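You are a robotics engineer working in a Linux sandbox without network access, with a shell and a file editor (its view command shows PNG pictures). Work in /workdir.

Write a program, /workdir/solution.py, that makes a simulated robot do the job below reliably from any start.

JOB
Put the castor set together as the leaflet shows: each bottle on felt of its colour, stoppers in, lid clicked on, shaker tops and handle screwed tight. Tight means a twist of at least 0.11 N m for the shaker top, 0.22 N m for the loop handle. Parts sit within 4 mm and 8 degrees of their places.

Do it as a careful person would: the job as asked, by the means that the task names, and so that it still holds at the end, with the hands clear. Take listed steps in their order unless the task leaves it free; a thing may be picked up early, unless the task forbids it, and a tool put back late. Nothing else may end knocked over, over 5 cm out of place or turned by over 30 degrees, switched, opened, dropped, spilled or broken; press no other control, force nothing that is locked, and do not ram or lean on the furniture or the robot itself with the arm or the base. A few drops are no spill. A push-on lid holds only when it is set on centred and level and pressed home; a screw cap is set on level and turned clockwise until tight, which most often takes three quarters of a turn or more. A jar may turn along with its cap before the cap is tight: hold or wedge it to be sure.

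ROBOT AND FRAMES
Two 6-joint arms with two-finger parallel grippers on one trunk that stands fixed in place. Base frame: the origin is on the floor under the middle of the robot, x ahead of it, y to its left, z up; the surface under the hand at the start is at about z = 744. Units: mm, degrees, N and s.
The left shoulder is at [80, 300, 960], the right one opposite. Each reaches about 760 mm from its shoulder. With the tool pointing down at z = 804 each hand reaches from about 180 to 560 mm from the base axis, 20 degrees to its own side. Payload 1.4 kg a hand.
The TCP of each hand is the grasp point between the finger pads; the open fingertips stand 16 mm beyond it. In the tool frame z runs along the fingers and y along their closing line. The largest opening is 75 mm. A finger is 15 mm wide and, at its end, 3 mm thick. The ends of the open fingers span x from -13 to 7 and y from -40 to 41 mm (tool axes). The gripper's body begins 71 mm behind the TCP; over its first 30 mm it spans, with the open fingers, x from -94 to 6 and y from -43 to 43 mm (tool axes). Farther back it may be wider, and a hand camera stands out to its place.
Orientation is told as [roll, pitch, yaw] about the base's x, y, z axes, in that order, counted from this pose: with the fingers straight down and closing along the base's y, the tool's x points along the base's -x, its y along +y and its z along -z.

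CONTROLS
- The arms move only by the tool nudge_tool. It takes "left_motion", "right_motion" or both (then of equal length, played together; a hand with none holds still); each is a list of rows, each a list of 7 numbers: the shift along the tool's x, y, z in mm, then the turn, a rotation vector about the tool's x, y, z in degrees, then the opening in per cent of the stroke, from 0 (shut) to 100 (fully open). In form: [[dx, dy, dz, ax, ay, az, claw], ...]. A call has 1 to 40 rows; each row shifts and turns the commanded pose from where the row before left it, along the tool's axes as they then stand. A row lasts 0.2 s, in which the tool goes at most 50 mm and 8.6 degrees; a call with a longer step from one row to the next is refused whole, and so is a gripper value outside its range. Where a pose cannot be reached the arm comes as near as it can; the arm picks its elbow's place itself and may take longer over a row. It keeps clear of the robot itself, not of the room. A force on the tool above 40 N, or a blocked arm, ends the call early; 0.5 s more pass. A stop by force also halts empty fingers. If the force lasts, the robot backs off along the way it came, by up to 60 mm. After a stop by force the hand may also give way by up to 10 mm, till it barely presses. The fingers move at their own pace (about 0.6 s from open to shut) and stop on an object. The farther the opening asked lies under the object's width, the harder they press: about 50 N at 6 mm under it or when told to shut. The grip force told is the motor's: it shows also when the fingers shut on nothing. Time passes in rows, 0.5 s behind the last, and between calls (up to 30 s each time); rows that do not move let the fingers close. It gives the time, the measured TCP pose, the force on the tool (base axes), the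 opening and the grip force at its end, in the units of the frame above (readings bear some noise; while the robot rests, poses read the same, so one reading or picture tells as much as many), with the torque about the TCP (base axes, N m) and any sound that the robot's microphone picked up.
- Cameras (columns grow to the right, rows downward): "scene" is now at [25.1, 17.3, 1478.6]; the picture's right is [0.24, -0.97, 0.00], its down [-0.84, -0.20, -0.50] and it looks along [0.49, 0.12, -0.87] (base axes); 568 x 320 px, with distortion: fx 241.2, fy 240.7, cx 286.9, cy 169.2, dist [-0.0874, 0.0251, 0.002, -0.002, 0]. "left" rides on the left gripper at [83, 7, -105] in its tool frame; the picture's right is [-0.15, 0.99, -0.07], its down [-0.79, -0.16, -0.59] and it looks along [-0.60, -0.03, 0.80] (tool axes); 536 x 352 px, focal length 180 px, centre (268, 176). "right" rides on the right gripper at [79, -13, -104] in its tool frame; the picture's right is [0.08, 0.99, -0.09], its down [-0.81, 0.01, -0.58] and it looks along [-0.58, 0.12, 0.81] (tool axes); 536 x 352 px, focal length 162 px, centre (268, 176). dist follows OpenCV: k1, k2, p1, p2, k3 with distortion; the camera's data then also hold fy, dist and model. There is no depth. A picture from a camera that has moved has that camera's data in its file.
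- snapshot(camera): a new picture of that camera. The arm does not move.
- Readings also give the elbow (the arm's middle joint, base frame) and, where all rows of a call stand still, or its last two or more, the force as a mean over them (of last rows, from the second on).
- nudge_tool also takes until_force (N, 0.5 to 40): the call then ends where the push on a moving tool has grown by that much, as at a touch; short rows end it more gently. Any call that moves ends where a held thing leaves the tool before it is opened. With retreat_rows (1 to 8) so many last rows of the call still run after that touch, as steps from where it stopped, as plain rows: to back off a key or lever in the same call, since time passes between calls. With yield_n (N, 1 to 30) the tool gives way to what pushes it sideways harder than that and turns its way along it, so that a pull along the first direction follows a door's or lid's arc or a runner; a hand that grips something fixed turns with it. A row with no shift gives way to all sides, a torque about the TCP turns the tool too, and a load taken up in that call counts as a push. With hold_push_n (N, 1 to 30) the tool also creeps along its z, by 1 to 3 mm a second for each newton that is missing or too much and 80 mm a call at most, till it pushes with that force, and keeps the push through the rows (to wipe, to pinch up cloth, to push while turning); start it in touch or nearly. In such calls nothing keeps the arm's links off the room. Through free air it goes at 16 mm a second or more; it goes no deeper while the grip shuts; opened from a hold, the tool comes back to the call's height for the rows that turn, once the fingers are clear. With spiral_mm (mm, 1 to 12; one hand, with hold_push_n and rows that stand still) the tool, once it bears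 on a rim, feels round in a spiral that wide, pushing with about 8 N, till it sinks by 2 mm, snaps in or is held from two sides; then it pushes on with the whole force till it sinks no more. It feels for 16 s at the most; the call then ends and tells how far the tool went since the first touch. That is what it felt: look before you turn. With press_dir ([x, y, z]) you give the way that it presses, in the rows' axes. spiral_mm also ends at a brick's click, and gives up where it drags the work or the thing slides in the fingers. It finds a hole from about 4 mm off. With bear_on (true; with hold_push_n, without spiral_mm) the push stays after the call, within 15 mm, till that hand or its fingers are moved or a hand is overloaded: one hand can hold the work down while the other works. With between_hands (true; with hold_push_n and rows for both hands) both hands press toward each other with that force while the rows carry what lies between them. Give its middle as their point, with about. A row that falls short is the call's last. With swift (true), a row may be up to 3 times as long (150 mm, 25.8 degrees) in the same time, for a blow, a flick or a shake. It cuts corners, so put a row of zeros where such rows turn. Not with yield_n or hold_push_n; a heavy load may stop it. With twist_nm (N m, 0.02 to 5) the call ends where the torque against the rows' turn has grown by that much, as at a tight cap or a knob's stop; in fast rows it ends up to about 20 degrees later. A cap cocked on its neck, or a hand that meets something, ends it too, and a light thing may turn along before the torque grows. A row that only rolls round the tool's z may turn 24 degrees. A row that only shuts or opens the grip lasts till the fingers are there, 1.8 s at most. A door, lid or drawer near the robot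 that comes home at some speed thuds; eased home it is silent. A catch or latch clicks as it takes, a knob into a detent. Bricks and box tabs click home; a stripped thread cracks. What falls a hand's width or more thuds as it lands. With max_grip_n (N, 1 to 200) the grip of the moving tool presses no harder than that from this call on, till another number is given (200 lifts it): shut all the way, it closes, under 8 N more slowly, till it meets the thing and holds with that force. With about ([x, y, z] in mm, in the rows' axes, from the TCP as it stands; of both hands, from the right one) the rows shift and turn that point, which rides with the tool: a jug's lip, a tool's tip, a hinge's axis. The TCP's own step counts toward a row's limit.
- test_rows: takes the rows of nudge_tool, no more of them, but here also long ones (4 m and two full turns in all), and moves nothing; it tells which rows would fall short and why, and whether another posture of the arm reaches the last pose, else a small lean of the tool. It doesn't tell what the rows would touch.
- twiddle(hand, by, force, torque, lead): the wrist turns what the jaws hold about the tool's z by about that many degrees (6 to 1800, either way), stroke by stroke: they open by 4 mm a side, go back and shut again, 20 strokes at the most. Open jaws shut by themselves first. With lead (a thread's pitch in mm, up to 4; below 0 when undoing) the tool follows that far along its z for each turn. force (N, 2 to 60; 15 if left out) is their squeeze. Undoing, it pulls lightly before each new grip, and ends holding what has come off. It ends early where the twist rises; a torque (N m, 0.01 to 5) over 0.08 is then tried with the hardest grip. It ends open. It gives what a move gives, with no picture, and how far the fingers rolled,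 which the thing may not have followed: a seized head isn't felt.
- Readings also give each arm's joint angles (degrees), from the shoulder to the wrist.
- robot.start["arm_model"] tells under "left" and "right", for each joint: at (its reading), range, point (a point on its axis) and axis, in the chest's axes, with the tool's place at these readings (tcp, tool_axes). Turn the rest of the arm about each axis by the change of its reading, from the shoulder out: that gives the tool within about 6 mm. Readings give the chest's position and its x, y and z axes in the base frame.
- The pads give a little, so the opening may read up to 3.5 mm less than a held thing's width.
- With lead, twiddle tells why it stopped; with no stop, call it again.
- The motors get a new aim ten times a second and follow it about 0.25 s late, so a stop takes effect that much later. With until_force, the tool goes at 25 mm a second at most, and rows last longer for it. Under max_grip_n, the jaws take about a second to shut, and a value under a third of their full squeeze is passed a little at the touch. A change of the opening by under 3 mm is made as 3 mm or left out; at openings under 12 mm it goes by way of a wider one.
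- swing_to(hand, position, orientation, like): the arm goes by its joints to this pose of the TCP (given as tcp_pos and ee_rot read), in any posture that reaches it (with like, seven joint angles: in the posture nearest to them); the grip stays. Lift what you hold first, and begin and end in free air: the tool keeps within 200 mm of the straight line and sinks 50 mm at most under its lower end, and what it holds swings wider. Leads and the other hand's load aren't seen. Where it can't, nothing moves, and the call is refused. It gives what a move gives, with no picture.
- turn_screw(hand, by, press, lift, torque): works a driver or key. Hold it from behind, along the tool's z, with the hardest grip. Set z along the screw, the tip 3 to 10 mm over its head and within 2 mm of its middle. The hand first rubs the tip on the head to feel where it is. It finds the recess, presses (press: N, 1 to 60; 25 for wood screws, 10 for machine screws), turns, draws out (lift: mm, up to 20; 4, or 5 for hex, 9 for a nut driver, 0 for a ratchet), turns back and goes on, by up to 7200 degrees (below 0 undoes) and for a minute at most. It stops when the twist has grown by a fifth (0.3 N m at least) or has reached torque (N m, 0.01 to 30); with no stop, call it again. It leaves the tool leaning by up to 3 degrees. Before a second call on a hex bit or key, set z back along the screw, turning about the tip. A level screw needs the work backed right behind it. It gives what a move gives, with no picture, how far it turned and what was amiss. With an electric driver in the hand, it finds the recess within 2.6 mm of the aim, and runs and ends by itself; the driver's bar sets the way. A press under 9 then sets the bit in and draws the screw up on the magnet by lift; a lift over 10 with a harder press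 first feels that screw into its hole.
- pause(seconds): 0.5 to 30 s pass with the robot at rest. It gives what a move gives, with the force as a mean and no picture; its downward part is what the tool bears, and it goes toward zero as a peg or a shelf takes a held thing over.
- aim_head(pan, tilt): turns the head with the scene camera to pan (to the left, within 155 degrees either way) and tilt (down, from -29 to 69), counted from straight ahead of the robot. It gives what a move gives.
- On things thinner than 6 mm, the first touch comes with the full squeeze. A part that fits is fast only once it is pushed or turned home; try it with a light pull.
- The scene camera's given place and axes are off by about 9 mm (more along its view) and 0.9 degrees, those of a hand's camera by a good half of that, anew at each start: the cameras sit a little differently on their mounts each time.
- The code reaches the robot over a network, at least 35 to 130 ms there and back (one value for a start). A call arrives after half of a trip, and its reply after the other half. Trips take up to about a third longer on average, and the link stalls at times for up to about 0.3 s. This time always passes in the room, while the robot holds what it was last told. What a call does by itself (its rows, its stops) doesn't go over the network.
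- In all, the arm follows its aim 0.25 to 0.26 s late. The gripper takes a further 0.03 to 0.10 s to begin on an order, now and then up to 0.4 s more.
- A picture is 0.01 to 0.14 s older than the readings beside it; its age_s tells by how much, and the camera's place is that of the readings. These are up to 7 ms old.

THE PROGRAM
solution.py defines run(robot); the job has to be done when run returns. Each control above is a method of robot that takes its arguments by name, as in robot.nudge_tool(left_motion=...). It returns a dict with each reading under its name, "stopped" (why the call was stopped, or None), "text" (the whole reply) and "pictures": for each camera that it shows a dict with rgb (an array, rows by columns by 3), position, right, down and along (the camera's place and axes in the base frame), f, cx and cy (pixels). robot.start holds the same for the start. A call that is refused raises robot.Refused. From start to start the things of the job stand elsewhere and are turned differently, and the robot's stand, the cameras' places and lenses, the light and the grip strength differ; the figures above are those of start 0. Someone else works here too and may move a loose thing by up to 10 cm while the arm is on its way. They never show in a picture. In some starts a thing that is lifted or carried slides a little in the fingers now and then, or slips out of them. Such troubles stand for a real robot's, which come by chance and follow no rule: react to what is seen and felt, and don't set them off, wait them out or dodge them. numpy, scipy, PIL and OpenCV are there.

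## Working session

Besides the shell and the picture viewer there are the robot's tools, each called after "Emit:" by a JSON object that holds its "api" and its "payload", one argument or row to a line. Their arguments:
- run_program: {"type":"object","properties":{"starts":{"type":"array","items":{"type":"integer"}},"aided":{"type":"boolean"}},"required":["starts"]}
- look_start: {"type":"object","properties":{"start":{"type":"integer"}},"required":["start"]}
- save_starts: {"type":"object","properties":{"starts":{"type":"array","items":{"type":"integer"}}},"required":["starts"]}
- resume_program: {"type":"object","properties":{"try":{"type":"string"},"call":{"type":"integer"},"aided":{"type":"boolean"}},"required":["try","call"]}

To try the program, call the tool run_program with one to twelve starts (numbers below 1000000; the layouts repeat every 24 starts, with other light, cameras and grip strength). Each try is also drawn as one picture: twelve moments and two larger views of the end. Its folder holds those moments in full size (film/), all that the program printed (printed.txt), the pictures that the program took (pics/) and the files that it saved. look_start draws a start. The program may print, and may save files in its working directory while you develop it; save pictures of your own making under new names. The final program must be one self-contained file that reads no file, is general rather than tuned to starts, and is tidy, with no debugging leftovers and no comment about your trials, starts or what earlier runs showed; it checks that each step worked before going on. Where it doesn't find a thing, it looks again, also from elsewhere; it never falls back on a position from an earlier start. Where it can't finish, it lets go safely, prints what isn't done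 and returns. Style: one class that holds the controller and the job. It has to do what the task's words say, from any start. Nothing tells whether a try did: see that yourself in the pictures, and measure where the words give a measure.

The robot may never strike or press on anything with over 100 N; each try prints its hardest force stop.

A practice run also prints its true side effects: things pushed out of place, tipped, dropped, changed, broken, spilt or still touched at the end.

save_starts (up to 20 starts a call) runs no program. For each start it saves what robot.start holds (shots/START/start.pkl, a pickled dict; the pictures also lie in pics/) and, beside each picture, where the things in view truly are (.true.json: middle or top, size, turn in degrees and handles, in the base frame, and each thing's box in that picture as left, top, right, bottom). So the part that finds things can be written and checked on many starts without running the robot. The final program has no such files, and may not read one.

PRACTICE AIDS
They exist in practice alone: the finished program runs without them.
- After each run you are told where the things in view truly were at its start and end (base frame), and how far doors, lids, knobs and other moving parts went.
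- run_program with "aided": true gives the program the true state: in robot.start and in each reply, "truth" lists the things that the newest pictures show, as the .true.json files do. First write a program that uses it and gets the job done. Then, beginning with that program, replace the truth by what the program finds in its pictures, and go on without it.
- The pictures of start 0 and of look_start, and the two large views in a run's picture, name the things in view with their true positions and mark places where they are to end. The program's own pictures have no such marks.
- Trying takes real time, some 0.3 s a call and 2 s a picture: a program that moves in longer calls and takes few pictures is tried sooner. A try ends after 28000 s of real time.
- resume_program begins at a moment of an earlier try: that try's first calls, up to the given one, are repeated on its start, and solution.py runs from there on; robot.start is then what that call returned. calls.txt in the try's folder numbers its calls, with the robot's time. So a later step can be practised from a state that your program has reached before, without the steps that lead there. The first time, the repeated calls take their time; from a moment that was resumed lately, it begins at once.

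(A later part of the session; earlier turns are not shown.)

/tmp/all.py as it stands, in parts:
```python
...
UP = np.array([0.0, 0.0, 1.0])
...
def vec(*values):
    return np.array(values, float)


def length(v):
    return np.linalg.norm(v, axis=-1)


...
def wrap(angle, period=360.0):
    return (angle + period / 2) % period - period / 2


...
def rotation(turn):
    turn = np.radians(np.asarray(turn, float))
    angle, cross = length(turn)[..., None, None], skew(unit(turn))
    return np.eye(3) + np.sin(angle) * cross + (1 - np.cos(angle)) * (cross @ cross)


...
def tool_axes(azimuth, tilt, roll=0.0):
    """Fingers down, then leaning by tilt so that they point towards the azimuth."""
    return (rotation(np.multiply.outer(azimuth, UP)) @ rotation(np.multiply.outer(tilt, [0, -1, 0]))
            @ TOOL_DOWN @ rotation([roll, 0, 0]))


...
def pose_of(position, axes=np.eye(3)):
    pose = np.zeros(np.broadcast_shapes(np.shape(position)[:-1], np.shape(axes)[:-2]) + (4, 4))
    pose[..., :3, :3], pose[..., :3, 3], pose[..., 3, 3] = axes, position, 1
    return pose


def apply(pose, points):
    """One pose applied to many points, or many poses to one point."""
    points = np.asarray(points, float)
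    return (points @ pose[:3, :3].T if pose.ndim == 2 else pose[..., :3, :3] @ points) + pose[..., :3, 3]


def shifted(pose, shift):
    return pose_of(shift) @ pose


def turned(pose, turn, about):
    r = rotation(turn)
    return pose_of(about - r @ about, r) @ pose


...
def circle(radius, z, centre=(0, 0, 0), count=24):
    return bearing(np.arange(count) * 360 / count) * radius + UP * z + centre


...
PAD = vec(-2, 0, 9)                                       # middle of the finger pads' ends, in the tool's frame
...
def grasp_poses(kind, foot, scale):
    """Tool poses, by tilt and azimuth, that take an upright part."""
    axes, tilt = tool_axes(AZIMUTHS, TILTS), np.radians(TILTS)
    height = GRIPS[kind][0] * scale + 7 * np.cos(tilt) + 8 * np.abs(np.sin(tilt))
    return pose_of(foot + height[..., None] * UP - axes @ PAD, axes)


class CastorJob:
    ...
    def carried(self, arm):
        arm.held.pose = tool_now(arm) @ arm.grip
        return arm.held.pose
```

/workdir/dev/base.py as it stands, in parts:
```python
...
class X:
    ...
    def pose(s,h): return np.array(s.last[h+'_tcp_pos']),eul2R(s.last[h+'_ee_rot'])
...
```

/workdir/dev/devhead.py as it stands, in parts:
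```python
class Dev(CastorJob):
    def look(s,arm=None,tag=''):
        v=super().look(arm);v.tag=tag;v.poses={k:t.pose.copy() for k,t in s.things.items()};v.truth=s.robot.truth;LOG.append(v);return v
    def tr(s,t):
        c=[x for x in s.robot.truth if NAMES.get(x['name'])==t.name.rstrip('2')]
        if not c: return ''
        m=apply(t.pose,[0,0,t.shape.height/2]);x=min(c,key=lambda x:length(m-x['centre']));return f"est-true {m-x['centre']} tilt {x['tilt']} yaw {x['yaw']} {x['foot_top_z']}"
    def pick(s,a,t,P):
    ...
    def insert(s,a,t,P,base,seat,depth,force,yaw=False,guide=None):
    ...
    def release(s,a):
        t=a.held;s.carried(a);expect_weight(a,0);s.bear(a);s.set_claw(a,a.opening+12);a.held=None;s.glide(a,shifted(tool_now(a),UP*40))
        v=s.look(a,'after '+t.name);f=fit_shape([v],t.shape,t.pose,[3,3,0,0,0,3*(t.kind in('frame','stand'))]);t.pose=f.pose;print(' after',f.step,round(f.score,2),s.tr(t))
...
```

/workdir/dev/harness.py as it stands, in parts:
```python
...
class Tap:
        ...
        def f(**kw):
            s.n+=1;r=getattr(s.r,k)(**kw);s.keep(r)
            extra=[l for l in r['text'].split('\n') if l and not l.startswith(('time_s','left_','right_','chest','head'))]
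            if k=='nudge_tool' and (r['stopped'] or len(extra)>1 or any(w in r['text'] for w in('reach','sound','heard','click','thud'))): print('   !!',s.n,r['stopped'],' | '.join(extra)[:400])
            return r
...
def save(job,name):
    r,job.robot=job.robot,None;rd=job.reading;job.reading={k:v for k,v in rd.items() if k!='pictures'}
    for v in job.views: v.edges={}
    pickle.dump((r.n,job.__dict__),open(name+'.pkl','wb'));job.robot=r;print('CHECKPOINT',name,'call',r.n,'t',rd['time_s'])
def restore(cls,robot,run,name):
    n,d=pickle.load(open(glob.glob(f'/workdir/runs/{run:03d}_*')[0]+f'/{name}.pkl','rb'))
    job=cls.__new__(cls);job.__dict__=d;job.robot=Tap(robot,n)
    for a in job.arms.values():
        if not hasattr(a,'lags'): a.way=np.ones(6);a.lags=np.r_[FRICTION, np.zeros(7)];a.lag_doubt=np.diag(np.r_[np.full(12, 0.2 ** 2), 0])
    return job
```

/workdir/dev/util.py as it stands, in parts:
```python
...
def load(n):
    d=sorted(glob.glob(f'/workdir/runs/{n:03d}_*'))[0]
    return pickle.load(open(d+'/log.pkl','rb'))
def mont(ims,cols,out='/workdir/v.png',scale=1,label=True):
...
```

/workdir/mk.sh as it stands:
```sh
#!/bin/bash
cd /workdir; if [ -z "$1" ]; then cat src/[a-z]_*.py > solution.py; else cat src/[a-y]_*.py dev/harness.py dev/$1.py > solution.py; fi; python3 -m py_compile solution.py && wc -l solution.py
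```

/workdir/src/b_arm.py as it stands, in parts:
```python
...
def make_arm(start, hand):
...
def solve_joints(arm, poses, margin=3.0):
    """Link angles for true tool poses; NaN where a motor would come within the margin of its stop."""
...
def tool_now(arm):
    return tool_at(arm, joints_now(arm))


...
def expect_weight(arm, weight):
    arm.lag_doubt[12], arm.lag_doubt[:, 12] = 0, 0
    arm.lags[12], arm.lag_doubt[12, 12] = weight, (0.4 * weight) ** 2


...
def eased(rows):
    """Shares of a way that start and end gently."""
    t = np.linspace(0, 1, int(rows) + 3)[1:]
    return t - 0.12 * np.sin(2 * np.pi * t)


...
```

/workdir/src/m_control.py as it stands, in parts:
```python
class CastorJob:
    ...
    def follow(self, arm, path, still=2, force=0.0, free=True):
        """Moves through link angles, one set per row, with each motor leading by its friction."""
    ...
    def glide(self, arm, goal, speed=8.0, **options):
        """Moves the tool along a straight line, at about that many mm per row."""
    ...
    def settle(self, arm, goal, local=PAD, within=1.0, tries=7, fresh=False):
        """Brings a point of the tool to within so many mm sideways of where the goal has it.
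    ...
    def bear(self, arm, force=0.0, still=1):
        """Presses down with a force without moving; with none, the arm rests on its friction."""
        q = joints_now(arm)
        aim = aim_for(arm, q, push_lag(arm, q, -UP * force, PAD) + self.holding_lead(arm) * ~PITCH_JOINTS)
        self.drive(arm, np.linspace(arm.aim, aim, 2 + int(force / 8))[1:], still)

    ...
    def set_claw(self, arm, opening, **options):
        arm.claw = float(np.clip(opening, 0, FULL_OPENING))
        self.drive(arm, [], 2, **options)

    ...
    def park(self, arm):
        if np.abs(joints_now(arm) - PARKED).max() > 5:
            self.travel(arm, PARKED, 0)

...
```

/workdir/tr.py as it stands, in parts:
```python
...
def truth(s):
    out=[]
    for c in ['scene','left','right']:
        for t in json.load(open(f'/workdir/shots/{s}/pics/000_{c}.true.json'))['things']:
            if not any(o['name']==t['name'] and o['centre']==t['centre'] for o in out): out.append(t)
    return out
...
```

```bash
cd /workdir && cut -c1-230 runs/017*/printed.txt | head -90
```

```text
lid left cost 10.2 tilt 10.0 az -30.0 -30.0 plan 0.5 call 264 424.9
 MOVED [-61.8  11.3   0. ]
 at fit [ 0.6 -1.1  0.   0.   0.   0.   0. ] 0.49
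 width 40.0 40.955555555555556 moved [0. 0. 0.]
 base fit [ 2.4 -2.3  0.   0.   0.   0.   0. ] 0.44 est-true [ 2.5 -1.8  0.9] tilt 0 yaw -18.0 [761.0, 849.0]
 settled [-0.1  0.4 -0.5 -0.  -0.1 -0.1] 4
   held [-0.   1.1] 0.35 guide [-0.7  0.2] 0.4 est-true [ 0.1 -1.4  0.4] tilt 0 yaw -24.0 [853.0, 889.0]
 dip True (array([-2.1,  0.7,  0.8]), array([0.4, 1.2])) 10.777777777777777 [-7.4, 2.3, -0.2]
 down (array([-1.3,  0.9,  0.6]), array([0.2, 0.7])) [9.1, -2.6, 1.0]
 press 4 (array([-1.2,  0.4,  0.8]), array([0.2, 0.5])) [-2.5, 0.2, 0.8]
 press 8 (array([-1.7,  0.2,  0.5]), array([0.2, 0.6])) [-6.4, 3.6, 2.1]
 press 12 (array([-1.5, -0.5,  0.6]), array([0.1, 0.6])) [-1.3, 0.1, 6.8]
 press 16 (array([-1.4, -0.4,  0.5]), array([0.1, 0.6])) [1.5, -0.1, 13.4]
 press 20 (array([-1.5, -0.6,  0.1]), array([0.1, 0.5])) [3.3, -0.6, 19.9]
   !! 293 None left joints allow a turn about the tool's z of: [110.0, -130.0] | heard: snap
 press 25 (array([-1. , -1.5, -0.2]), array([0. , 0.4])) [-1.8, 1.1, 22.1]
 press 30 (array([-2. , -1.3, -1.4]), array([0. , 0.6])) [-0.5, 0.7, 27.0]
 after [0.7 2.1 0.  0.  0.  0.  0. ] 0.68 est-true [ 1.4 -1.  -0.3] tilt 0 yaw -24.0 [838.0, 874.0]
CHECKPOINT lid call 298 t 478.9
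-10.0 5.5 .54445......54445....
0.0 5.6 .5444444444444445....
10.0 5.0 .5444444444444446....
20.0 4.9 ..44444444444445.....
30.0 4.9 ..54444444444445.....
40.0 5.0 ..6444444444444......
 at fit [ 1.4 -1.2  0.   0.   0.   0.   0. ] 0.47
 width 32.5 33.41111111111111 moved [-0.  -0.1  0.1]
 base fit [-0.9 -1.4  0.   0.   0.   0.   0. ] 0.53 est-true [-1.1 -1.5  1.2] tilt 0 yaw -25.0 [761.0, 858.0]
 settled [ 0.4  0.3  0.4  0.  -0.  -0. ] 4
   held [-1.3 -1.1] 0.54 guide [-0.1  0.3] 0.49 est-true [-0.   0.8  1.7] tilt 0 yaw -118.0 [859.0, 885.0]
 dip True (array([-0.8, -0.3,  8.1]), array([0.4, 0.3])) 10.777777777777777 [-2.4, 2.0, -1.0]
 down (array([-0.2,  0.3,  7.4]), array([ 0.4, -0. ])) [3.7, -1.9, 11.2]
 press 5 (array([-0.6, -0. ,  7.5]), array([0.3, 0. ])) [-0.9, 0.4, 7.5]
CHECKPOINT top call 318 t 511.9
0 15 F [-3.7  3.  -8.1] tz -0.06 off [-0.3 -0.4 -0.1] z 866.6 32.5 [(-133.0, 0, 853.0), (-25.0, 0, 761.0)]
0 30 F [-3.3  2.3 -6.5] tz -0.10 off [ 0.8  0.3 -0.2] z 866.4 32.5 [(-148.0, 0, 853.0), (-26.0, 0, 761.0)]
0 45 F [-4.3  2.7 -6.9] tz -0.11 off [0.4 0.1 0.2] z 866.5 32.5 [(-163.0, 0, 853.0), (-26.0, 0, 761.0)]
0 60 F [-4.   2.8 -5.7] tz -0.08 off [ 0.7 -0.2 -0.1] z 866.5 32.5 [(-178.0, 0, 853.0), (-27.0, 0, 761.0)]
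0 75 F [-3.6  1.9 -5.1] tz -0.10 off [ 0.5 -0.4 -0.2] z 866.2 32.5 [(167.0, 0, 853.0), (-28.0, 0, 761.0)]
0 90 F [-4.7  2.1 -5.5] tz -0.10 off [ 0.1 -1.4 -0.1] z 866.1 32.5 [(152.0, 0, 853.0), (-28.0, 0, 761.0)]
0 105 F [-2.8  1.4 -5.3] tz -0.11 off [ 0.1 -1.3  0.2] z 866.3 32.5 [(137.0, 0, 853.0), (-28.0, 0, 761.0)]
0 120 F [ 4.5 -0.1 -7.7] tz -0.10 off [ 0.1 -1.5  0. ] z 866.3 32.5 [(122.0, 0, 853.0), (-28.0, 0, 761.0)]
0 135 F [ 4.  -0.7 -7. ] tz -0.13 off [-0.4 -1.8 -0.4] z 865.9 32.5 [(107.0, 0, 853.0), (-28.0, 0, 761.0)]
0 150 F [ 5.5 -0.7 -7.4] tz -0.08 off [-0.6 -1.8  0. ] z 865.9 32.5 [(92.0, 0, 853.0), (-28.0, 0, 761.0)]
0 165 F [ 5.2 -1.1 -7.3] tz -0.10 off [-1.  -1.7 -0.3] z 865.7 32.5 [(77.0, 0, 853.0), (-29.0, 0, 761.0)]
0 180 F [ 5.4 -1.4 -8.2] tz -0.09 off [-0.8 -1.5 -0.3] z 865.4 32.5 [(62.0, 0, 852.0), (-29.0, 0, 761.0)]
0 195 F [ 5.6  0.3 -7. ] tz -0.03 off [-1.6 -0.4  0.4] z 865.8 32.5 [(47.0, 0, 852.0), (-30.0, 0, 761.0)]
 back [-0.3 -0.9 -1.6  0.  -0.1  0.1] [(46.0, 0, 852.0), (-30.0, 0, 761.0)]
1 15 F [-4.6  2.6 -8.3] tz -0.09 off [ 0.8  0.1 -0.5] z 866.9 33.2 [(32.0, 1, 852.0), (-31.0, 1, 761.0)]
1 30 F [-4.4  1.6 -7.1] tz -0.11 off [ 0.9 -0.3 -0.1] z 866.8 33.2 [(17.0, 1, 852.0), (-31.0, 1, 761.0)]
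1 45 F [-4.3  2.7 -6.8] tz -0.12 off [ 0.6 -0.8  0. ] z 866.8 33.2 [(2.0, 1, 852.0), (-32.0, 1, 761.0)]
1 60 F [-4.4  3.3 -6. ] tz -0.10 off [ 0.3 -0.8  0.2] z 867.0 33.2 [(-13.0, 1, 852.0), (-33.0, 1, 761.0)]
1 75 F [-4.   2.3 -5.8] tz -0.13 off [ 0.  -0.9 -0.3] z 866.7 33.2 [(-28.0, 1, 852.0), (-34.0, 1, 761.0)]
1 90 F [-4.1  2.3 -7.2] tz -0.10 off [-0.2 -1.  -0.1] z 866.5 33.2 [(-43.0, 1, 852.0), (-35.0, 1, 761.0)]
1 105 F [-0.4  0.7 -4.9] tz -0.15 off [ 0.  -1.1  0.1] z 866.6 33.2 [(-58.0, 1, 852.0), (-36.0, 1, 761.0)]
1 120 F [ 4.5 -1.  -6.8] tz -0.11 off [ 0.3 -1.3 -0.2] z 866.3 33.2 [(-73.0, 0, 852.0), (-37.0, 0, 761.0)]
1 135 F [ 3.9 -1.5 -6.8] tz -0.09 off [-0.5 -1.5  0. ] z 866.3 33.2 [(-88.0, 1, 852.0), (-37.0, 1, 761.0)]
1 150 F [ 3.3 -0.9 -7.9] tz -0.10 off [-0.1 -1.2 -0.3] z 866.0 33.2 [(-103.0, 0, 851.0), (-37.0, 0, 761.0)]
1 165 F [ 5.2 -0.6 -7.7] tz -0.13 off [-0.8 -1.2 -0.1] z 865.9 33.2 [(-118.0, 1, 851.0), (-37.0, 1, 761.0)]
1 180 F [ 4.7 -1.4 -7.8] tz -0.10 off [-0.6 -0.7 -0.1] z 865.8 33.2 [(-133.0, 0, 851.0), (-38.0, 0, 761.0)]
1 195 F [ 3.8 -1.1 -8.1] tz -0.09 off [-0.5 -0.5 -0.2] z 865.7 33.2 [(-148.0, 0, 851.0), (-38.0, 0, 761.0)]
 back [-0.4 -0.5 -0.8  0.1 -0.1  0.1] [(-148.0, 0, 851.0), (-38.0, 0, 761.0)]
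2 15 F [-4.4  2.3 -6.6] tz -0.09 off [ 0.8 -0.5 -0.7] z 865.9 32.5 [(-162.0, 0, 851.0), (-38.0, 0, 761.0)]
2 30 F [-4.2  3.2 -6.2] tz -0.09 off [ 0.5 -0.6 -0.1] z 865.8 32.5 [(-177.0, 0, 851.0), (-39.0, 0, 761.0)]
2 45 F [-4.9  3.3 -6.9] tz -0.11 off [ 0.1 -1.   0. ] z 865.8 32.5 [(168.0, 0, 851.0), (-39.0, 0, 761.0)]
2 60 F [-4.7  2.9 -8.4] tz -0.13 off [ 0.1 -1.2 -0. ] z 865.8 32.5 [(153.0, 0, 851.0), (-39.0, 0, 761.0)]
2 75 F [-4.5  3.2 -6.8] tz -0.14 off [ 0.3 -0.9  0.2] z 865.9 32.5 [(138.0, 0, 851.0), (-39.0, 0, 761.0)]
2 90 F [-4.6  2.6 -6.4] tz -0.12 off [ 0.1 -1.5 -0.2] z 865.6 32.5 [(123.0, 0, 851.0), (-39.0, 0, 761.0)]
2 105 F [-2.2  2.  -5.8] tz -0.10 off [ 0.  -0.8  0. ] z 865.6 32.5 [(107.0, 0, 851.0), (-40.0, 0, 761.0)]
2 120 F [ 4.1 -1.6 -7.5] tz -0.14 off [ 0.5 -1.1 -0.2] z 865.4 32.5 [(93.0, 0, 851.0), (-40.0, 0, 761.0)]
2 135 F [ 4.8 -2.  -7.8] tz -0.12 off [ 0.1 -1.4 -0.2] z 865.2 32.5 [(78.0, 0, 850.0), (-40.0, 0, 761.0)]
2 150 F [ 4.1 -0.8 -7.3] tz -0.08 off [-0.3 -1.4  0.1] z 865.4 32.5 [(63.0, 0, 850.0), (-40.0, 0, 761.0)]
2 165 F [ 5.  -0.2 -7.4] tz -0.11 off [-0.3 -0.9 -0. ] z 865.4 32.5 [(48.0, 0, 850.0), (-41.0, 0, 761.0)]
2 180 F [ 3.3 -1.3 -7. ] tz -0.10 off [ 0.  -0.6 -0.2] z 865.2 32.5 [(33.0, 0, 850.0), (-41.0, 0, 761.0)]
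2 195 F [ 5.5 -1.4 -6.6] tz -0.09 off [-0.5 -0.6 -0.4] z 864.8 32.5 [(18.0, 0, 850.0), (-41.0, 0, 761.0)]
 back [ 0.3  0.1  0.2 -0.1 -0.1  0. ] [(17.0, 0, 850.0), (-41.0, 0, 761.0)]
3 15 F [-5.   2.5 -6.6] tz -0.06 off [-0.3 -0.4 -0.1] z 864.5 33.2 [(3.0, 0, 850.0), (-42.0, 0, 761.0)]
3 30 F [-5.   3.1 -7.4] tz -0.08 off [-0.6 -1.8 -0.1] z 864.4 33.2 [(-12.0, 0, 850.0), (-42.0, 0, 761.0)]
3 45 F [-5.1  3.5 -7.6] tz -0.08 off [-0.4 -0.7 -0.1] z 864.4 33.2 [(-27.0, 0, 850.0), (-42.0, 0, 761.0)]
3 60 F [-5.4  2.6 -7.1] tz -0.09 off [-0.1 -1.1 -0.3] z 864.1 33.2 [(-42.0, 0, 850.0), (-42.0, 0, 761.0)]
3 75 F [-3.8  3.6 -6.8] tz -0.08 off [-0.2 -0.6  0.1] z 864.2 33.2 [(-57.0, 0, 850.0), (-43.0, 0, 761.0)]
3 90 F [-3.8  2.6 -4.4] tz -0.13 off [-0.5 -0.6 -0.4] z 863.8 33.2 [(-72.0, 0, 850.0), (-43.0, 0, 761.0)]
3 105 F [ 4.3 -1.2 -8.3] tz -0.14 off [ 0.3 -1.   0.2] z 864.0 33.2 [(-87.0, 0, 849.0), (-43.0, 0, 761.0)]
3 120 F [ 4.8 -1.2 -7.5] tz -0.10 off [ 0.  -0.9 -0.5] z 863.5 33.2 [(-102.0, 0, 849.0), (-43.0, 0, 761.0)]
3 135 F [ 4.5 -0.9 -7.5] tz -0.10 off [-0.4 -1.1  0.1] z 863.7 33.2 [(-117.0, 0, 849.0), (-43.0, 0, 761.0)]
3 150 F [ 4.1 -1.4 -7. ] tz -0.06 off [-0.1 -0.8 -0.1] z 863.6 33.2 [(-132.0, 0, 849.0), (-44.0, 0, 761.0)]
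3 165 F [ 4.9 -1.4 -6.9] tz -0.11 off [ 0.2 -0.4 -0.3] z 863.4 33.2 [(-147.0, 0, 849.0), (-44.0, 0, 761.0)]
3 180 F [ 6.3 -1.2 -7.5] tz -0.11 off [-0.3 -0.5 -0.2] z 863.3 33.2 [(-162.0, 0, 849.0), (-44.0, 0, 761.0)]
3 195 F [ 5.2 -2.2 -7.6] tz -0.09 off [-0.2 -0.2 -0.1] z 863.2 33.2 [(-177.0, 0, 849.0), (-44.0, 0, 761.0)]
 back [ 0.4 -0.1 -1.4 -0.1 -0.2  0.1] [(-178.0, 0, 849.0), (-44.0, 0, 761.0)]
```

```bash
cd /workdir && cp dev/devhead.py dev/e11.py && cat >> dev/e11.py <<'E'
def main(robot):
    s=restore(Dev,robot,17,'top');a=s.arms['left'];st=s.things['stand']
    t=s.things['top'];b=s.things['white'];foot=apply(b.pose,UP*80);pu=grasp_poses('top',foot,s.scale);i=3;hi,lo=15,2
    c=s.carried(a)[:3,3].copy();span=15*(hi-lo)
    def tru():
        x=[min([x for x in s.robot.truth if x['name']==n],key=lambda x:length(c-x['centre'])) for n in('shaker top','white salt shaker')];return [(y['yaw'],y['tilt'],y['foot_top_z'][0]) for y in x]
    F=8;spun=0
    for k in range(14):
        P=tool_now(a);P=shifted(P,(c-apply(P,PAD))*[1,1,0]) if k else P;tight=False
        st=195 if k<5 else 15
        for an in range(0,span,st):
            P=shifted(P,UP*(tool_now(a)[2,3]-P[2,3]));y0=tru() if k else None
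            s.follow(a,solve_joints(a,turned(P,-UP*(an+np.arange(5,st+1,5))[:,None],c),-3),1,F,False)
            w=-np.r_[s.reading['left_wrist_force'],s.reading['left_wrist_torque']];N=tool_now(a);Gl=turned(P,-UP*(an+st),c)
            sp=k and abs(wrap(tru()[1][0]-y0[1][0]))>.3*st
            if an==0 or sp or spun: print(k,an+st,F,'F',w[:3],'tz %.2f'%w[5],'off',apply(N,PAD)-apply(Gl,PAD),'z %.1f'%apply(N,PAD)[2],a.opening,tru(),'lag6 %.2f'%(a.aim-a.motors)[5])
            if sp:
                spun+=1
                if spun%3==0: F+=4
            if w[5]<-.6 or a.opening<20 or F>30: tight=True;break
        if tight: break
        s.bear(a);a.held=None;expect_weight(a,0);s.set_claw(a,48);P=shifted(pu[i,hi],np.r_[c[:2],apply(N,PAD)[2]]-apply(pu[i,hi],PAD))
        s.follow(a,solve_joints(a,turned(P,-UP*(span*(1-eased(span/7)))[:,None],c),-3));print(' back',s.settle(a,P),tru());s.bear(a,0,0);s.set_claw(a,0)
        if k==4: save(s,'turned')
    s.bear(a);a.held=None;s.set_claw(a,48);s.glide(a,shifted(tool_now(a),UP*50));s.look(a,'end');save(s,'end');print([x for x in s.robot.truth if 'top' in x['name']])
E
./mk.sh e11
```

```text
1126 solution.py
```

Emit:
{"api": "resume_program", "payload": {
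  "try": "017_start0",
  "call": 318,
  "aided": true
}}

```text
start 0: the program ran to its end; ended at 705 s after 85 calls; force stops 0; side effects: none; picture: runs/018_start0/film.png
truly, at the start (base frame, mm): castor stand middle [485.0, 175.0, 788.0], turned 105.0 degrees; bottle frame middle [377.0, -186.0, 759.0], turned 10.0 degrees; red vinegar bottle middle [384.0, 407.0, 800.0], turned 62.0 degrees; yellow oil bottle middle [278.0, 338.0, 800.0], turned -9.0 degrees; green pepper shaker middle [431.0, 451.0, 792.0], turned 131.0 degrees; white salt shaker middle [252.0, 416.0, 792.0], turned 66.0 degrees; blue mustard jar middle [616.0, 405.0, 788.0], turned -3.0 degrees; glass stopper middle [642.0, -122.0, 767.0], turned 47.0 degrees; glass stopper middle [503.0, -217.0, 767.0], turned -47.0 degrees; shaker top middle [411.0, -61.0, 756.0], turned 122.0 degrees; shaker top middle [324.0, -51.0, 756.0], turned -51.0 degrees; mustard lid middle [336.0, 132.0, 761.0], turned -24.0 degrees; loop handle middle [619.0, -1.0, 755.0], turned -53.0 degrees; stopper holder middle [605.0, -198.0, 759.0], turned -52.0 degrees
truly, at the end (base frame, mm): castor stand middle [485.0, 175.0, 788.0], turned 105.0 degrees; bottle frame middle [488.0, 170.0, 808.0], turned 34.0 degrees; red vinegar bottle middle [429.0, 196.0, 817.0], turned 16.0 degrees; yellow oil bottle middle [488.0, 234.0, 817.0], turned -47.0 degrees; green pepper shaker middle [541.0, 191.0, 809.0], turned 176.0 degrees; white salt shaker middle [447.0, 128.0, 809.0], turned 55.0 degrees; blue mustard jar middle [517.0, 126.0, 805.0], turned -18.0 degrees; glass stopper middle [642.0, -122.0, 767.0], turned 47.0 degrees; glass stopper middle [503.0, -217.0, 767.0], turned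 -47.0 degrees; shaker top middle [447.0, 128.0, 860.0], turned -60.0 degrees; shaker top middle [324.0, -51.0, 756.0], turned -51.0 degrees; mustard lid middle [517.0, 126.0, 856.0], turned -24.0 degrees; loop handle middle [619.0, -1.0, 755.0], turned -53.0 degrees; leaflet middle [786.0, 94.0, 876.0], turned -85.0 degrees; stopper holder middle [605.0, -198.0, 759.0], turned -52.0 degrees
-0.1 -2.2  0. ] z 861.5 32.5 [(124.0, 0, 847.0), (-120.0, 0, 761.0)] lag6 -2.84
6 45 16 F [ -3.6   2.9 -14.2] tz -0.28 off [ 1.4 -1.4  0.1] z 861.6 32.5 [(109.0, 0, 847.0), (-135.0, 0, 761.0)] lag6 -2.78
6 60 16 F [ -2.8   1.3 -10.6] tz -0.22 off [ 0.8 -1.6  0.1] z 861.7 32.5 [(94.0, 0, 847.0), (-150.0, 0, 761.0)] lag6 -2.84
6 75 16 F [ -3.9   2.1 -12.3] tz -0.25 off [ 1.9 -2.3  0.1] z 861.7 32.5 [(79.0, 0, 847.0), (-165.0, 0, 761.0)] lag6 -2.63
6 90 20 F [ -4.3   1.  -16.6] tz -0.34 off [ 1.1 -2.2 -0.3] z 861.3 32.5 [(65.0, 0, 847.0), (-180.0, 0, 761.0)] lag6 -3.08
6 105 20 F [  2.5  -0.5 -19.1] tz -0.41 off [ 3.5 -3.   1.8] z 863.1 32.5 [(50.0, 0, 847.0), (166.0, 0, 761.0)] lag6 -3.62
6 120 20 F [  3.1  -0.1 -19. ] tz -0.32 off [ 2.8 -2.6  0.2] z 863.2 32.5 [(35.0, 0, 847.0), (150.0, 0, 761.0)] lag6 -2.97
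6 135 24 F [  2.    1.1 -22.6] tz -0.40 off [ 2.5 -2.8 -0.8] z 862.3 32.5 [(20.0, 0, 847.0), (136.0, 0, 761.0)] lag6 -3.45
6 150 24 F [  2.    0.5 -23.1] tz -0.39 off [ 2.4 -2.6 -0. ] z 862.3 32.5 [(5.0, 0, 847.0), (121.0, 0, 761.0)] lag6 -3.65
6 165 24 F [  2.1   0.6 -22.4] tz -0.45 off [ 2.8 -1.9  0.3] z 862.5 32.5 [(-10.0, 0, 847.0), (105.0, 0, 761.0)] lag6 -3.32
6 180 28 F [  3.1   1.1 -25.7] tz -0.43 off [-0.7 -0.5 -5.3] z 857.2 32.5 [(-25.0, 0, 847.0), (90.0, 0, 761.0)] lag6 -3.38
6 195 28 F [  3.6  -1.  -27. ] tz -0.43 off [-1.6 -0.5 -0.1] z 857.1 32.5 [(-40.0, 0, 847.0), (76.0, 0, 761.0)] lag6 -3.76
 back [ 0.1  0.3 -0.4 -0.   0.   0.4] [(-41.0, 0, 847.0), (75.0, 0, 761.0)]
7 15 28 F [ -3.    2.1 -23.2] tz -0.34 off [ 0.1 -0.4 -2.6] z 854.8 32.5 [(-45.0, 0, 847.0), (71.0, 0, 761.0)] lag6 -3.55
7 30 28 F [ -1.9   0.7 -23.7] tz -0.38 off [ 0.3 -0.5  0.5] z 855.2 32.5 [(-59.0, 0, 847.0), (57.0, 0, 761.0)] lag6 -3.81
CHECKPOINT end call 403 t 705.4
[{'name': 'glass stopper', 'centre': [642.0, -122.0, 767.0], 'size': [24.0, 23.0, 47.0], 'yaw': 47.0, 'tilt': 0, 'foot_top_z': [744.0, 791.0]}, {'name': 'glass stopper', 'centre': [503.0, -217.0, 767.0], 'size': [24.0, 23.0, 47.0], 'yaw': -47.0, 'tilt': 0, 'foot_top_z': [744.0, 791.0]}, {'name': 'shaker top', 'centre': [447.0, 128.0, 860.0], 'size': [34.0, 34.0, 25.0], 'yaw': -60.0, 'tilt': 0, 'foot_top_z': [847.0, 872.0]}, {'name': 'shaker top', 'centre': [324.0, -51.0, 756.0], 'size': [34.0, 34.0, 25.0], 'yaw': -51.0, 'tilt': 0, 'foot_top_z': [744.0, 769.0]}, {'name': 'stopper holder', 'centre': [605.0, -198.0, 759.0], 'size': [215.0, 65.0, 30.0], 'yaw': -52.0, 'tilt': 0, 'foot_top_z': [744.0, 774.0]}]
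```

```bash
cd /workdir && cut -c1-230 runs/018*/printed.txt | head -24
```

```text
0 195 8 F [ 5.7 -1.1 -5.7] tz -0.08 off [-1.1 -0.8 -1.1] z 865.6 32.5 [(47.0, 0, 852.0), (-28.0, 0, 761.0)] lag6 -1.54
 back [ 0.  -0.1 -0.6 -0.  -0.2 -0.1] [(47.0, 0, 852.0), (-28.0, 0, 761.0)]
1 195 8 F [ 5.4 -1.4 -7. ] tz -0.07 off [-1.   0.3 -1.7] z 864.6 33.2 [(-148.0, 0, 851.0), (-30.0, 0, 761.0)] lag6 -1.59
 back [-0.6  0.9  0.7  0.  -0.  -0.1] [(-148.0, 0, 851.0), (-30.0, 0, 761.0)]
2 195 8 F [ 5.6 -1.  -6.6] tz -0.06 off [-0.7  1.5 -1.4] z 862.6 32.5 [(17.0, 0, 850.0), (-34.0, 0, 761.0)] lag6 -1.58
 back [-0.   0.3 -0.2 -0.2 -0.2 -0. ] [(17.0, 0, 850.0), (-34.0, 0, 761.0)]
3 195 8 F [ 3.8 -1.1 -7.1] tz -0.10 off [ 0.1  0.9 -1.7] z 862.0 33.2 [(-178.0, 0, 849.0), (-38.0, 0, 761.0)] lag6 -1.71
 back [ 0.2 -0.2 -0.9 -0.3 -0.1 -0.1] [(-178.0, 0, 849.0), (-38.0, 0, 761.0)]
4 195 8 F [ 5.2 -1.8 -6.3] tz -0.06 off [-0.3  0.2 -1.5] z 861.8 32.5 [(-13.0, 0, 848.0), (-40.0, 0, 761.0)] lag6 -1.53
 back [-0.7 -0.1 -0.8 -0.1 -0.3 -0. ] [(-13.0, 0, 848.0), (-40.0, 0, 761.0)]
CHECKPOINT turned call 357 t 630.3
5 15 8 F [-3.8  2.6 -6.4] tz -0.09 off [ 0.9 -0.1 -0.3] z 862.2 33.2 [(-28.0, 0, 848.0), (-41.0, 0, 761.0)] lag6 -1.69
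5 150 8 F [ 3.6 -0.2 -7.3] tz -0.17 off [-0.2 -0.9 -0.1] z 861.5 33.2 [(-162.0, 0, 847.0), (-58.0, 0, 761.0)] lag6 -2.31
5 165 8 F [ 4.1 -1.2 -6.5] tz -0.23 off [ 0.1 -1.3 -0. ] z 861.5 33.2 [(-177.0, 0, 847.0), (-72.0, 0, 761.0)] lag6 -2.47
5 180 8 F [ 4.8 -2.6 -6.5] tz -0.21 off [ 0.4 -0.1 -0.4] z 861.2 33.2 [(168.0, 0, 847.0), (-87.0, 0, 761.0)] lag6 -2.25
5 195 12 F [  5.4  -0.4 -11. ] tz -0.21 off [-0.3 -0.4 -0. ] z 861.3 33.2 [(153.0, 0, 847.0), (-99.0, 0, 761.0)] lag6 -2.89
 back [ 0.6  0.5  0.5 -0.2 -0.4  0.3] [(153.0, 0, 847.0), (-99.0, 0, 761.0)]
6 15 12 F [ -4.2   3.2 -10.3] tz -0.21 off [ 0.3 -1.9  0.7] z 861.4 32.5 [(139.0, 0, 847.0), (-113.0, 0, 761.0)] lag6 -2.36
6 30 12 F [-4.2  3.2 -9.9] tz -0.23 off [-0.1 -2.2  0. ] z 861.5 32.5 [(124.0, 0, 847.0), (-120.0, 0, 761.0)] lag6 -2.84
6 45 16 F [ -3.6   2.9 -14.2] tz -0.28 off [ 1.4 -1.4  0.1] z 861.6 32.5 [(109.0, 0, 847.0), (-135.0, 0, 761.0)] lag6 -2.78
6 60 16 F [ -2.8   1.3 -10.6] tz -0.22 off [ 0.8 -1.6  0.1] z 861.7 32.5 [(94.0, 0, 847.0), (-150.0, 0, 761.0)] lag6 -2.84
6 75 16 F [ -3.9   2.1 -12.3] tz -0.25 off [ 1.9 -2.3  0.1] z 861.7 32.5 [(79.0, 0, 847.0), (-165.0, 0, 761.0)] lag6 -2.63
6 90 20 F [ -4.3   1.  -16.6] tz -0.34 off [ 1.1 -2.2 -0.3] z 861.3 32.5 [(65.0, 0, 847.0), (-180.0, 0, 761.0)] lag6 -3.08
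6 105 20 F [  2.5  -0.5 -19.1] tz -0.41 off [ 3.5 -3.   1.8] z 863.1 32.5 [(50.0, 0, 847.0), (166.0, 0, 761.0)] lag6 -3.62
```

```bash
cd /workdir
cp dev/devhead.py dev/e12.py && cat >> dev/e12.py <<'E'
def main(robot):
    s=restore(Dev,robot,11,'cal');a=s.arms['left'];t=s.things['stand']
    for x in s.arms.values(): s.park(x)
    foot=t.pose[:3,3]+[-65,55,0];tk=grasp_poses('stand',t.pose[:3,3],s.scale);pu=grasp_poses('stand',foot,s.scale)
    s.pick(a,t,tk[2,9]);print(a.lags[12],s.tr(t),s.reading['left_wrist_force'])
    s.glide(a,shifted(pu[2,6],UP*20));s.carried(a);print(a.lags[12],s.tr(t))
    s.glide(a,shifted(pu[2,6],UP*-2),3,free=False);s.release(a)
E
./mk.sh e12
cat > dev/a20.py <<'E'
from lib import *
import pickle
st=pickle.load(open('/workdir/shots/0/start.pkl','rb'));a=make_arm(st,'left');print(a.limits,a.points,a.tool)
az=np.arange(-180,180,5.)
for z in (10,90,115,150,195):
  print('z',z)
  for tl in (-45,-30,-15,0,10,20,30,40,50,60,75,90):
    ax=tool_axes(az,az*0+tl);print(tl,[int(5*(~np.isnan(solve_joints(a,pose_of(vec(60+d,300,744+z)-ax@PAD,ax),8)[:,0])).sum()) for d in range(200,800,40)])
sys.path.insert(0,'/workdir');from tr import truth
for n in ('castor stand','loop handle','bottle frame','glass stopper','shaker top','mustard lid','bottle','shaker','jar'):
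  print(n,sorted(int(min(np.hypot(t['centre'][0]-60,t['centre'][1]-y) for y in(300,-300))) for s in range(24) for t in truth(s) if t['name'].endswith(n))[-24:])
E
cd dev; export OPENBLAS_NUM_THREADS=1; python3 a20.py
```

```text
1108 solution.py
[[-148.  173.]
 [ -88.  118.]
 [  24.  175.]
 [ -88.   88.]
 [   2.  178.]
 [-118.  118.]] [[  60.2   300.1   919.2 ]
 [  80.2   300.03  960.1 ]
 [  80.23  300.09 1224.09]
 [ 325.22  300.14 1284.04]
 [ 399.26  300.1  1323.55]
 [ 434.53  300.08 1284.06]] [[  -0.     -0.      1.    565.46]
 [  -0.      1.      0.    300.09]
 [  -1.     -0.     -0.   1240.03]
 [   0.      0.      0.      1.  ]]
z 10
-45 [275, 285, 200, 160, 130, 110, 80, 70, 50, 20, 0, 0, 0, 0, 0]
-30 [265, 275, 265, 255, 180, 140, 110, 80, 50, 20, 0, 0, 0, 0, 0]
-15 [265, 255, 255, 245, 245, 245, 165, 100, 50, 10, 0, 0, 0, 0, 0]
0 [245, 235, 235, 235, 235, 235, 235, 225, 60, 0, 0, 0, 0, 0, 0]
10 [225, 225, 225, 225, 225, 225, 225, 225, 225, 0, 0, 0, 0, 0, 0]
20 [205, 205, 205, 215, 215, 215, 215, 215, 195, 95, 0, 0, 0, 0, 0]
30 [110, 195, 195, 195, 195, 205, 205, 205, 185, 135, 75, 0, 0, 0, 0]
40 [70, 110, 175, 185, 185, 185, 195, 195, 175, 145, 105, 65, 0, 0, 0]
50 [50, 70, 110, 165, 175, 175, 175, 185, 165, 145, 125, 95, 45, 0, 0]
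60 [30, 50, 80, 120, 155, 165, 165, 165, 165, 145, 125, 105, 75, 25, 0]
75 [10, 20, 40, 50, 60, 70, 80, 110, 155, 145, 135, 125, 95, 65, 0]
90 [0, 0, 0, 0, 0, 0, 0, 0, 10, 40, 70, 125, 95, 65, 0]
z 90
-45 [230, 200, 160, 130, 110, 90, 70, 60, 50, 20, 0, 0, 0, 0, 0]
-30 [285, 275, 250, 170, 140, 110, 90, 70, 50, 10, 0, 0, 0, 0, 0]
-15 [265, 255, 255, 245, 245, 170, 115, 80, 40, 0, 0, 0, 0, 0, 0]
0 [245, 235, 235, 235, 235, 235, 235, 150, 20, 0, 0, 0, 0, 0, 0]
10 [225, 225, 225, 225, 225, 225, 225, 225, 0, 0, 0, 0, 0, 0, 0]
20 [205, 205, 205, 215, 215, 215, 215, 215, 165, 25, 0, 0, 0, 0, 0]
30 [185, 195, 195, 195, 195, 205, 205, 195, 165, 115, 45, 0, 0, 0, 0]
40 [120, 175, 175, 185, 185, 185, 195, 185, 165, 135, 95, 45, 0, 0, 0]
50 [70, 90, 150, 165, 175, 175, 175, 175, 165, 145, 115, 85, 35, 0, 0]
60 [40, 60, 80, 130, 155, 165, 165, 165, 155, 145, 125, 105, 75, 25, 0]
75 [10, 20, 40, 70, 90, 110, 145, 155, 155, 145, 135, 125, 105, 75, 0]
90 [0, 0, 0, 0, 0, 0, 0, 0, 30, 70, 125, 125, 105, 85, 35]
z 115
-45 [200, 180, 150, 120, 100, 90, 70, 60, 40, 20, 0, 0, 0, 0, 0]
-30 [285, 275, 200, 150, 130, 100, 80, 60, 50, 10, 0, 0, 0, 0, 0]
-15 [265, 255, 255, 245, 220, 150, 105, 70, 30, 0, 0, 0, 0, 0, 0]
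0 [245, 235, 235, 235, 235, 235, 235, 100, 0, 0, 0, 0, 0, 0, 0]
10 [225, 225, 225, 225, 225, 225, 225, 225, 0, 0, 0, 0, 0, 0, 0]
20 [205, 205, 205, 215, 215, 215, 215, 195, 145, 0, 0, 0, 0, 0, 0]
30 [185, 195, 195, 195, 195, 205, 205, 185, 155, 105, 0, 0, 0, 0, 0]
40 [165, 175, 175, 185, 185, 185, 195, 175, 155, 125, 95, 25, 0, 0, 0]
50 [90, 120, 165, 165, 175, 175, 175, 175, 155, 135, 115, 85, 25, 0, 0]
60 [50, 70, 90, 155, 155, 165, 165, 165, 155, 145, 125, 105, 75, 15, 0]
75 [10, 20, 40, 70, 110, 145, 145, 155, 155, 145, 135, 125, 105, 75, 0]
90 [0, 0, 0, 0, 0, 0, 0, 10, 50, 90, 125, 125, 115, 85, 45]
z 150
-45 [180, 150, 130, 110, 90, 80, 60, 50, 40, 10, 0, 0, 0, 0, 0]
-30 [260, 200, 160, 130, 110, 90, 70, 50, 40, 10, 0, 0, 0, 0, 0]
-15 [265, 255, 255, 230, 150, 120, 85, 50, 20, 0, 0, 0, 0, 0, 0]
0 [245, 235, 235, 235, 235, 235, 170, 30, 0, 0, 0, 0, 0, 0, 0]
10 [225, 225, 225, 225, 225, 225, 225, 155, 0, 0, 0, 0, 0, 0, 0]
20 [205, 205, 205, 215, 215, 215, 205, 165, 115, 0, 0, 0, 0, 0, 0]
30 [185, 195, 195, 195, 195, 205, 185, 165, 145, 85, 0, 0, 0, 0, 0]
40 [165, 175, 175, 185, 185, 185, 175, 165, 155, 125, 85, 0, 0, 0, 0]
50 [145, 155, 165, 165, 175, 175, 175, 165, 155, 135, 105, 75, 0, 0, 0]
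60 [70, 90, 120, 155, 155, 165, 165, 155, 155, 135, 125, 105, 65, 0, 0]
75 [20, 30, 50, 80, 120, 145, 145, 155, 145, 145, 135, 125, 105, 75, 0]
90 [0, 0, 0, 0, 0, 0, 10, 40, 90, 125, 125, 125, 115, 85, 45]
z 195
-45 [130, 110, 100, 90, 70, 70, 50, 40, 30, 10, 0, 0, 0, 0, 0]
-30 [150, 130, 120, 100, 90, 70, 50, 40, 20, 0, 0, 0, 0, 0, 0]
-15 [265, 200, 160, 130, 100, 80, 45, 20, 0, 0, 0, 0, 0, 0, 0]
0 [245, 235, 235, 235, 235, 140, 20, 0, 0, 0, 0, 0, 0, 0, 0]
10 [225, 225, 225, 225, 225, 225, 145, 0, 0, 0, 0, 0, 0, 0, 0]
20 [205, 205, 205, 215, 215, 185, 165, 125, 35, 0, 0, 0, 0, 0, 0]
30 [185, 195, 195, 195, 195, 175, 165, 145, 115, 55, 0, 0, 0, 0, 0]
40 [165, 175, 175, 185, 175, 175, 165, 155, 135, 105, 55, 0, 0, 0, 0]
50 [145, 155, 165, 165, 165, 165, 165, 155, 145, 125, 95, 65, 0, 0, 0]
60 [125, 135, 145, 155, 155, 155, 155, 155, 145, 135, 115, 95, 55, 0, 0]
75 [30, 40, 70, 100, 135, 145, 145, 145, 145, 145, 135, 115, 95, 65, 0]
90 [0, 0, 0, 0, 10, 30, 80, 115, 125, 125, 125, 125, 115, 85, 45]
castor stand [345, 347, 364, 380, 416, 432, 436, 443, 443, 446, 455, 462, 464, 468, 485, 491, 491, 495, 495, 517, 524, 527, 571, 598]
loop handle [274, 311, 325, 333, 339, 420, 425, 483, 489, 491, 498, 506, 521, 538, 543, 552, 552, 568, 609, 617, 620, 633, 668, 683]
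bottle frame [228, 236, 260, 275, 289, 294, 306, 307, 309, 322, 325, 328, 336, 345, 349, 372, 382, 385, 393, 408, 429, 429, 454, 624]
glass stopper [522, 525, 525, 526, 536, 550, 552, 553, 559, 574, 588, 590, 608, 610, 612, 613, 617, 625, 632, 645, 647, 662, 662, 666]
shaker top [389, 391, 397, 404, 421, 424, 424, 426, 433, 435, 445, 451, 484, 487, 505, 506, 514, 533, 571, 573, 588, 598, 620, 673]
mustard lid [254, 287, 310, 313, 323, 323, 330, 347, 365, 382, 394, 394, 396, 443, 458, 502, 517, 532, 560, 573, 576, 577, 607, 659]
bottle [425, 434, 447, 465, 468, 496, 497, 500, 505, 505, 510, 513, 517, 558, 565, 582, 583, 597, 610, 614, 630, 648, 671, 684]
shaker [400, 404, 467, 484, 491, 500, 501, 507, 512, 515, 519, 521, 540, 551, 564, 585, 587, 601, 634, 635, 645, 649, 697, 731]
jar [199, 284, 337, 342, 346, 355, 372, 385, 388, 398, 413, 438, 447, 452, 452, 455, 460, 465, 467, 476, 507, 520, 565, 615]
```

Emit:
{"api": "resume_program", "payload": {
  "try": "011_start0",
  "call": 93,
  "aided": true
}}

```text
start 0: the program ran to its end; ended at 177 s after 15 calls; force stops 0; side effects: the hand isn't clear of castor stand; picture: runs/019_start0/film.png
truly, at the start (base frame, mm): castor stand middle [485.0, 175.0, 788.0], turned 105.0 degrees; bottle frame middle [377.0, -186.0, 759.0], turned 10.0 degrees; red vinegar bottle middle [384.0, 407.0, 800.0], turned 62.0 degrees; yellow oil bottle middle [278.0, 338.0, 800.0], turned -9.0 degrees; green pepper shaker middle [431.0, 451.0, 792.0], turned 131.0 degrees; white salt shaker middle [252.0, 416.0, 792.0], turned 66.0 degrees; blue mustard jar middle [616.0, 405.0, 788.0], turned -3.0 degrees; glass stopper middle [642.0, -122.0, 767.0], turned 47.0 degrees; glass stopper middle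 [503.0, -217.0, 767.0], turned -47.0 degrees; shaker top middle [411.0, -61.0, 756.0], turned 122.0 degrees; shaker top middle [324.0, -51.0, 756.0], turned -51.0 degrees; mustard lid middle [336.0, 132.0, 761.0], turned -24.0 degrees; loop handle middle [619.0, -1.0, 755.0], turned -53.0 degrees; stopper holder middle [605.0, -198.0, 759.0], turned -52.0 degrees
truly, at the end (base frame, mm): castor stand middle [422.0, 229.0, 788.0], turned 60.0 degrees; bottle frame middle [377.0, -186.0, 759.0], turned 10.0 degrees; red vinegar bottle middle [384.0, 407.0, 800.0], turned 62.0 degrees; yellow oil bottle middle [278.0, 338.0, 800.0], turned -9.0 degrees; green pepper shaker middle [431.0, 451.0, 792.0], turned 131.0 degrees; white salt shaker middle [252.0, 416.0, 792.0], turned 66.0 degrees; blue mustard jar middle [616.0, 405.0, 788.0], turned -3.0 degrees; glass stopper middle [642.0, -122.0, 767.0], turned 47.0 degrees; glass stopper middle [503.0, -217.0, 767.0], turned -47.0 degrees; shaker top middle [411.0, -61.0, 756.0], turned 122.0 degrees; shaker top middle [324.0, -51.0, 756.0], turned -51.0 degrees; mustard lid middle [336.0, 132.0, 761.0], turned -24.0 degrees; loop handle middle [619.0, -1.0, 755.0], turned -53.0 degrees; leaflet middle [786.0, 94.0, 876.0], turned -85.0 degrees
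 at fit [-0.2 -0.1  0.   0.   0.  -0.2  0. ] 0.52
 width 8.4 8.622222222222222 moved [-0.1 -0.5 -0. ]
13.645321382450929 est-true [-0.1  0.8  1.3] tilt 3 yaw 105.0 [754.0, 855.0] [-0.2, 0.1, -15.1]
12.958938016008293 est-true [-0.6  0.3  1.3] tilt 1 yaw 60.0 [762.0, 854.0]
 after [-0.2 -0.2  0.   0.   0.  -0.6  0. ] 0.5 est-true [-0.1  0.3  2.8] tilt 0 yaw 60.0 [744.0, 833.0]
```

```bash
cd /workdir && cat > dev/a21.py <<'E'
from lib import *
sys.path.insert(0,'/workdir');from tr import truth
N={'castor stand':(0,0,0),'bottle frame':(90,90,90),'red vinegar bottle':(255,0,0),'yellow oil bottle':(200,200,0),'green pepper shaker':(0,160,0),'white salt shaker':(170,170,170),'blue mustard jar':(0,0,255),'glass stopper':(0,200,200),'shaker top':(200,0,200),'mustard lid':(255,120,0)}
ims=[];oth={}
for s in range(24):
    im=np.full((230,320,3),255,np.uint8);f=lambda p:(int(170-p[1]/4.6),int(230-p[0]/4.6))
    for y in(300,-300): cv2.circle(im,f((60,y)),int(480/4.6),(210,210,255))
    for t in truth(s):
        c=np.array(t['centre'])
        if t['name'] in N: cv2.circle(im,f(c),int(t['size'][0]/9.2),N[t['name']],1 if t['size'][0]>99 else -1)
        else:
            sz=t['size'] if t['name']!='loop handle' else [t['size'][0],t['size'][2]]
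            P=[f(c+rotation(UP*t['yaw'])@vec(a*sz[0]/2,b*sz[1]/2,0)) for a,b in((1,1),(1,-1),(-1,-1),(-1,1))];cv2.polylines(im,[np.array(P)],True,(0,120,0) if 'handle' in t['name'] else (150,100,50))
            oth.setdefault(t['name'],[]).append((s,t['centre'],t['size'],t['yaw'],t['tilt'],t['foot_top_z']))
    ims.append(im)
mont(ims,6)
for k,v in oth.items(): print(k,len(v),v[:3])
print([(s,t,list(map(int,z))) for s,c,sz,y,t,z in oth['loop handle']])
E
cd dev; export OPENBLAS_NUM_THREADS=1; python3 a21.py
```

```text
loop handle 24 [(0, [619.0, -1.0, 755.0], [57.0, 26.0, 149.0], -53.0, 92, [739.0, 770.0]), (1, [738.0, -215.0, 757.0], [57.0, 26.0, 147.0], 11.0, 92, [742.0, 772.0]), (2, [565.0, -262.0, 763.0], [52.0, 24.0, 136.0], 46.0, 100, [739.0, 788.0])]
stopper holder 22 [(0, [605.0, -198.0, 759.0], [215.0, 65.0, 30.0], -52.0, 0, [744.0, 774.0]), (2, [488.0, -135.0, 763.0], [196.0, 59.0, 27.0], -83.0, 0, [749.0, 777.0]), (3, [554.0, -85.0, 752.0], [215.0, 65.0, 30.0], -99.0, 0, [737.0, 767.0])]
leaflet 2 [(18, [383.0, 806.0, 868.0], [420.0, 193.0, 265.0], 173.0, 0, [735.0, 1001.0]), (20, [460.0, 785.0, 869.0], [420.0, 193.0, 265.0], 173.0, 0, [736.0, 1002.0])]
[(0, 92, [739, 770]), (1, 92, [742, 772]), (2, 100, [739, 788]), (3, 90, [726, 773]), (4, 100, [724, 775]), (5, 90, [721, 768]), (6, 88, [730, 760]), (7, 92, [746, 773]), (8, 92, [734, 761]), (9, 92, [738, 766]), (10, 92, [736, 764]), (11, 92, [744, 770]), (12, 92, [749, 779]), (13, 100, [722, 770]), (14, 90, [729, 772]), (15, 92, [740, 767]), (16, 92, [727, 758]), (17, 104, [721, 784]), (18, 92, [731, 760]), (19, 92, [743, 771]), (20, 100, [727, 774]), (21, 92, [727, 757]), (22, 100, [728, 778]), (23, 97, [735, 779])]
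```

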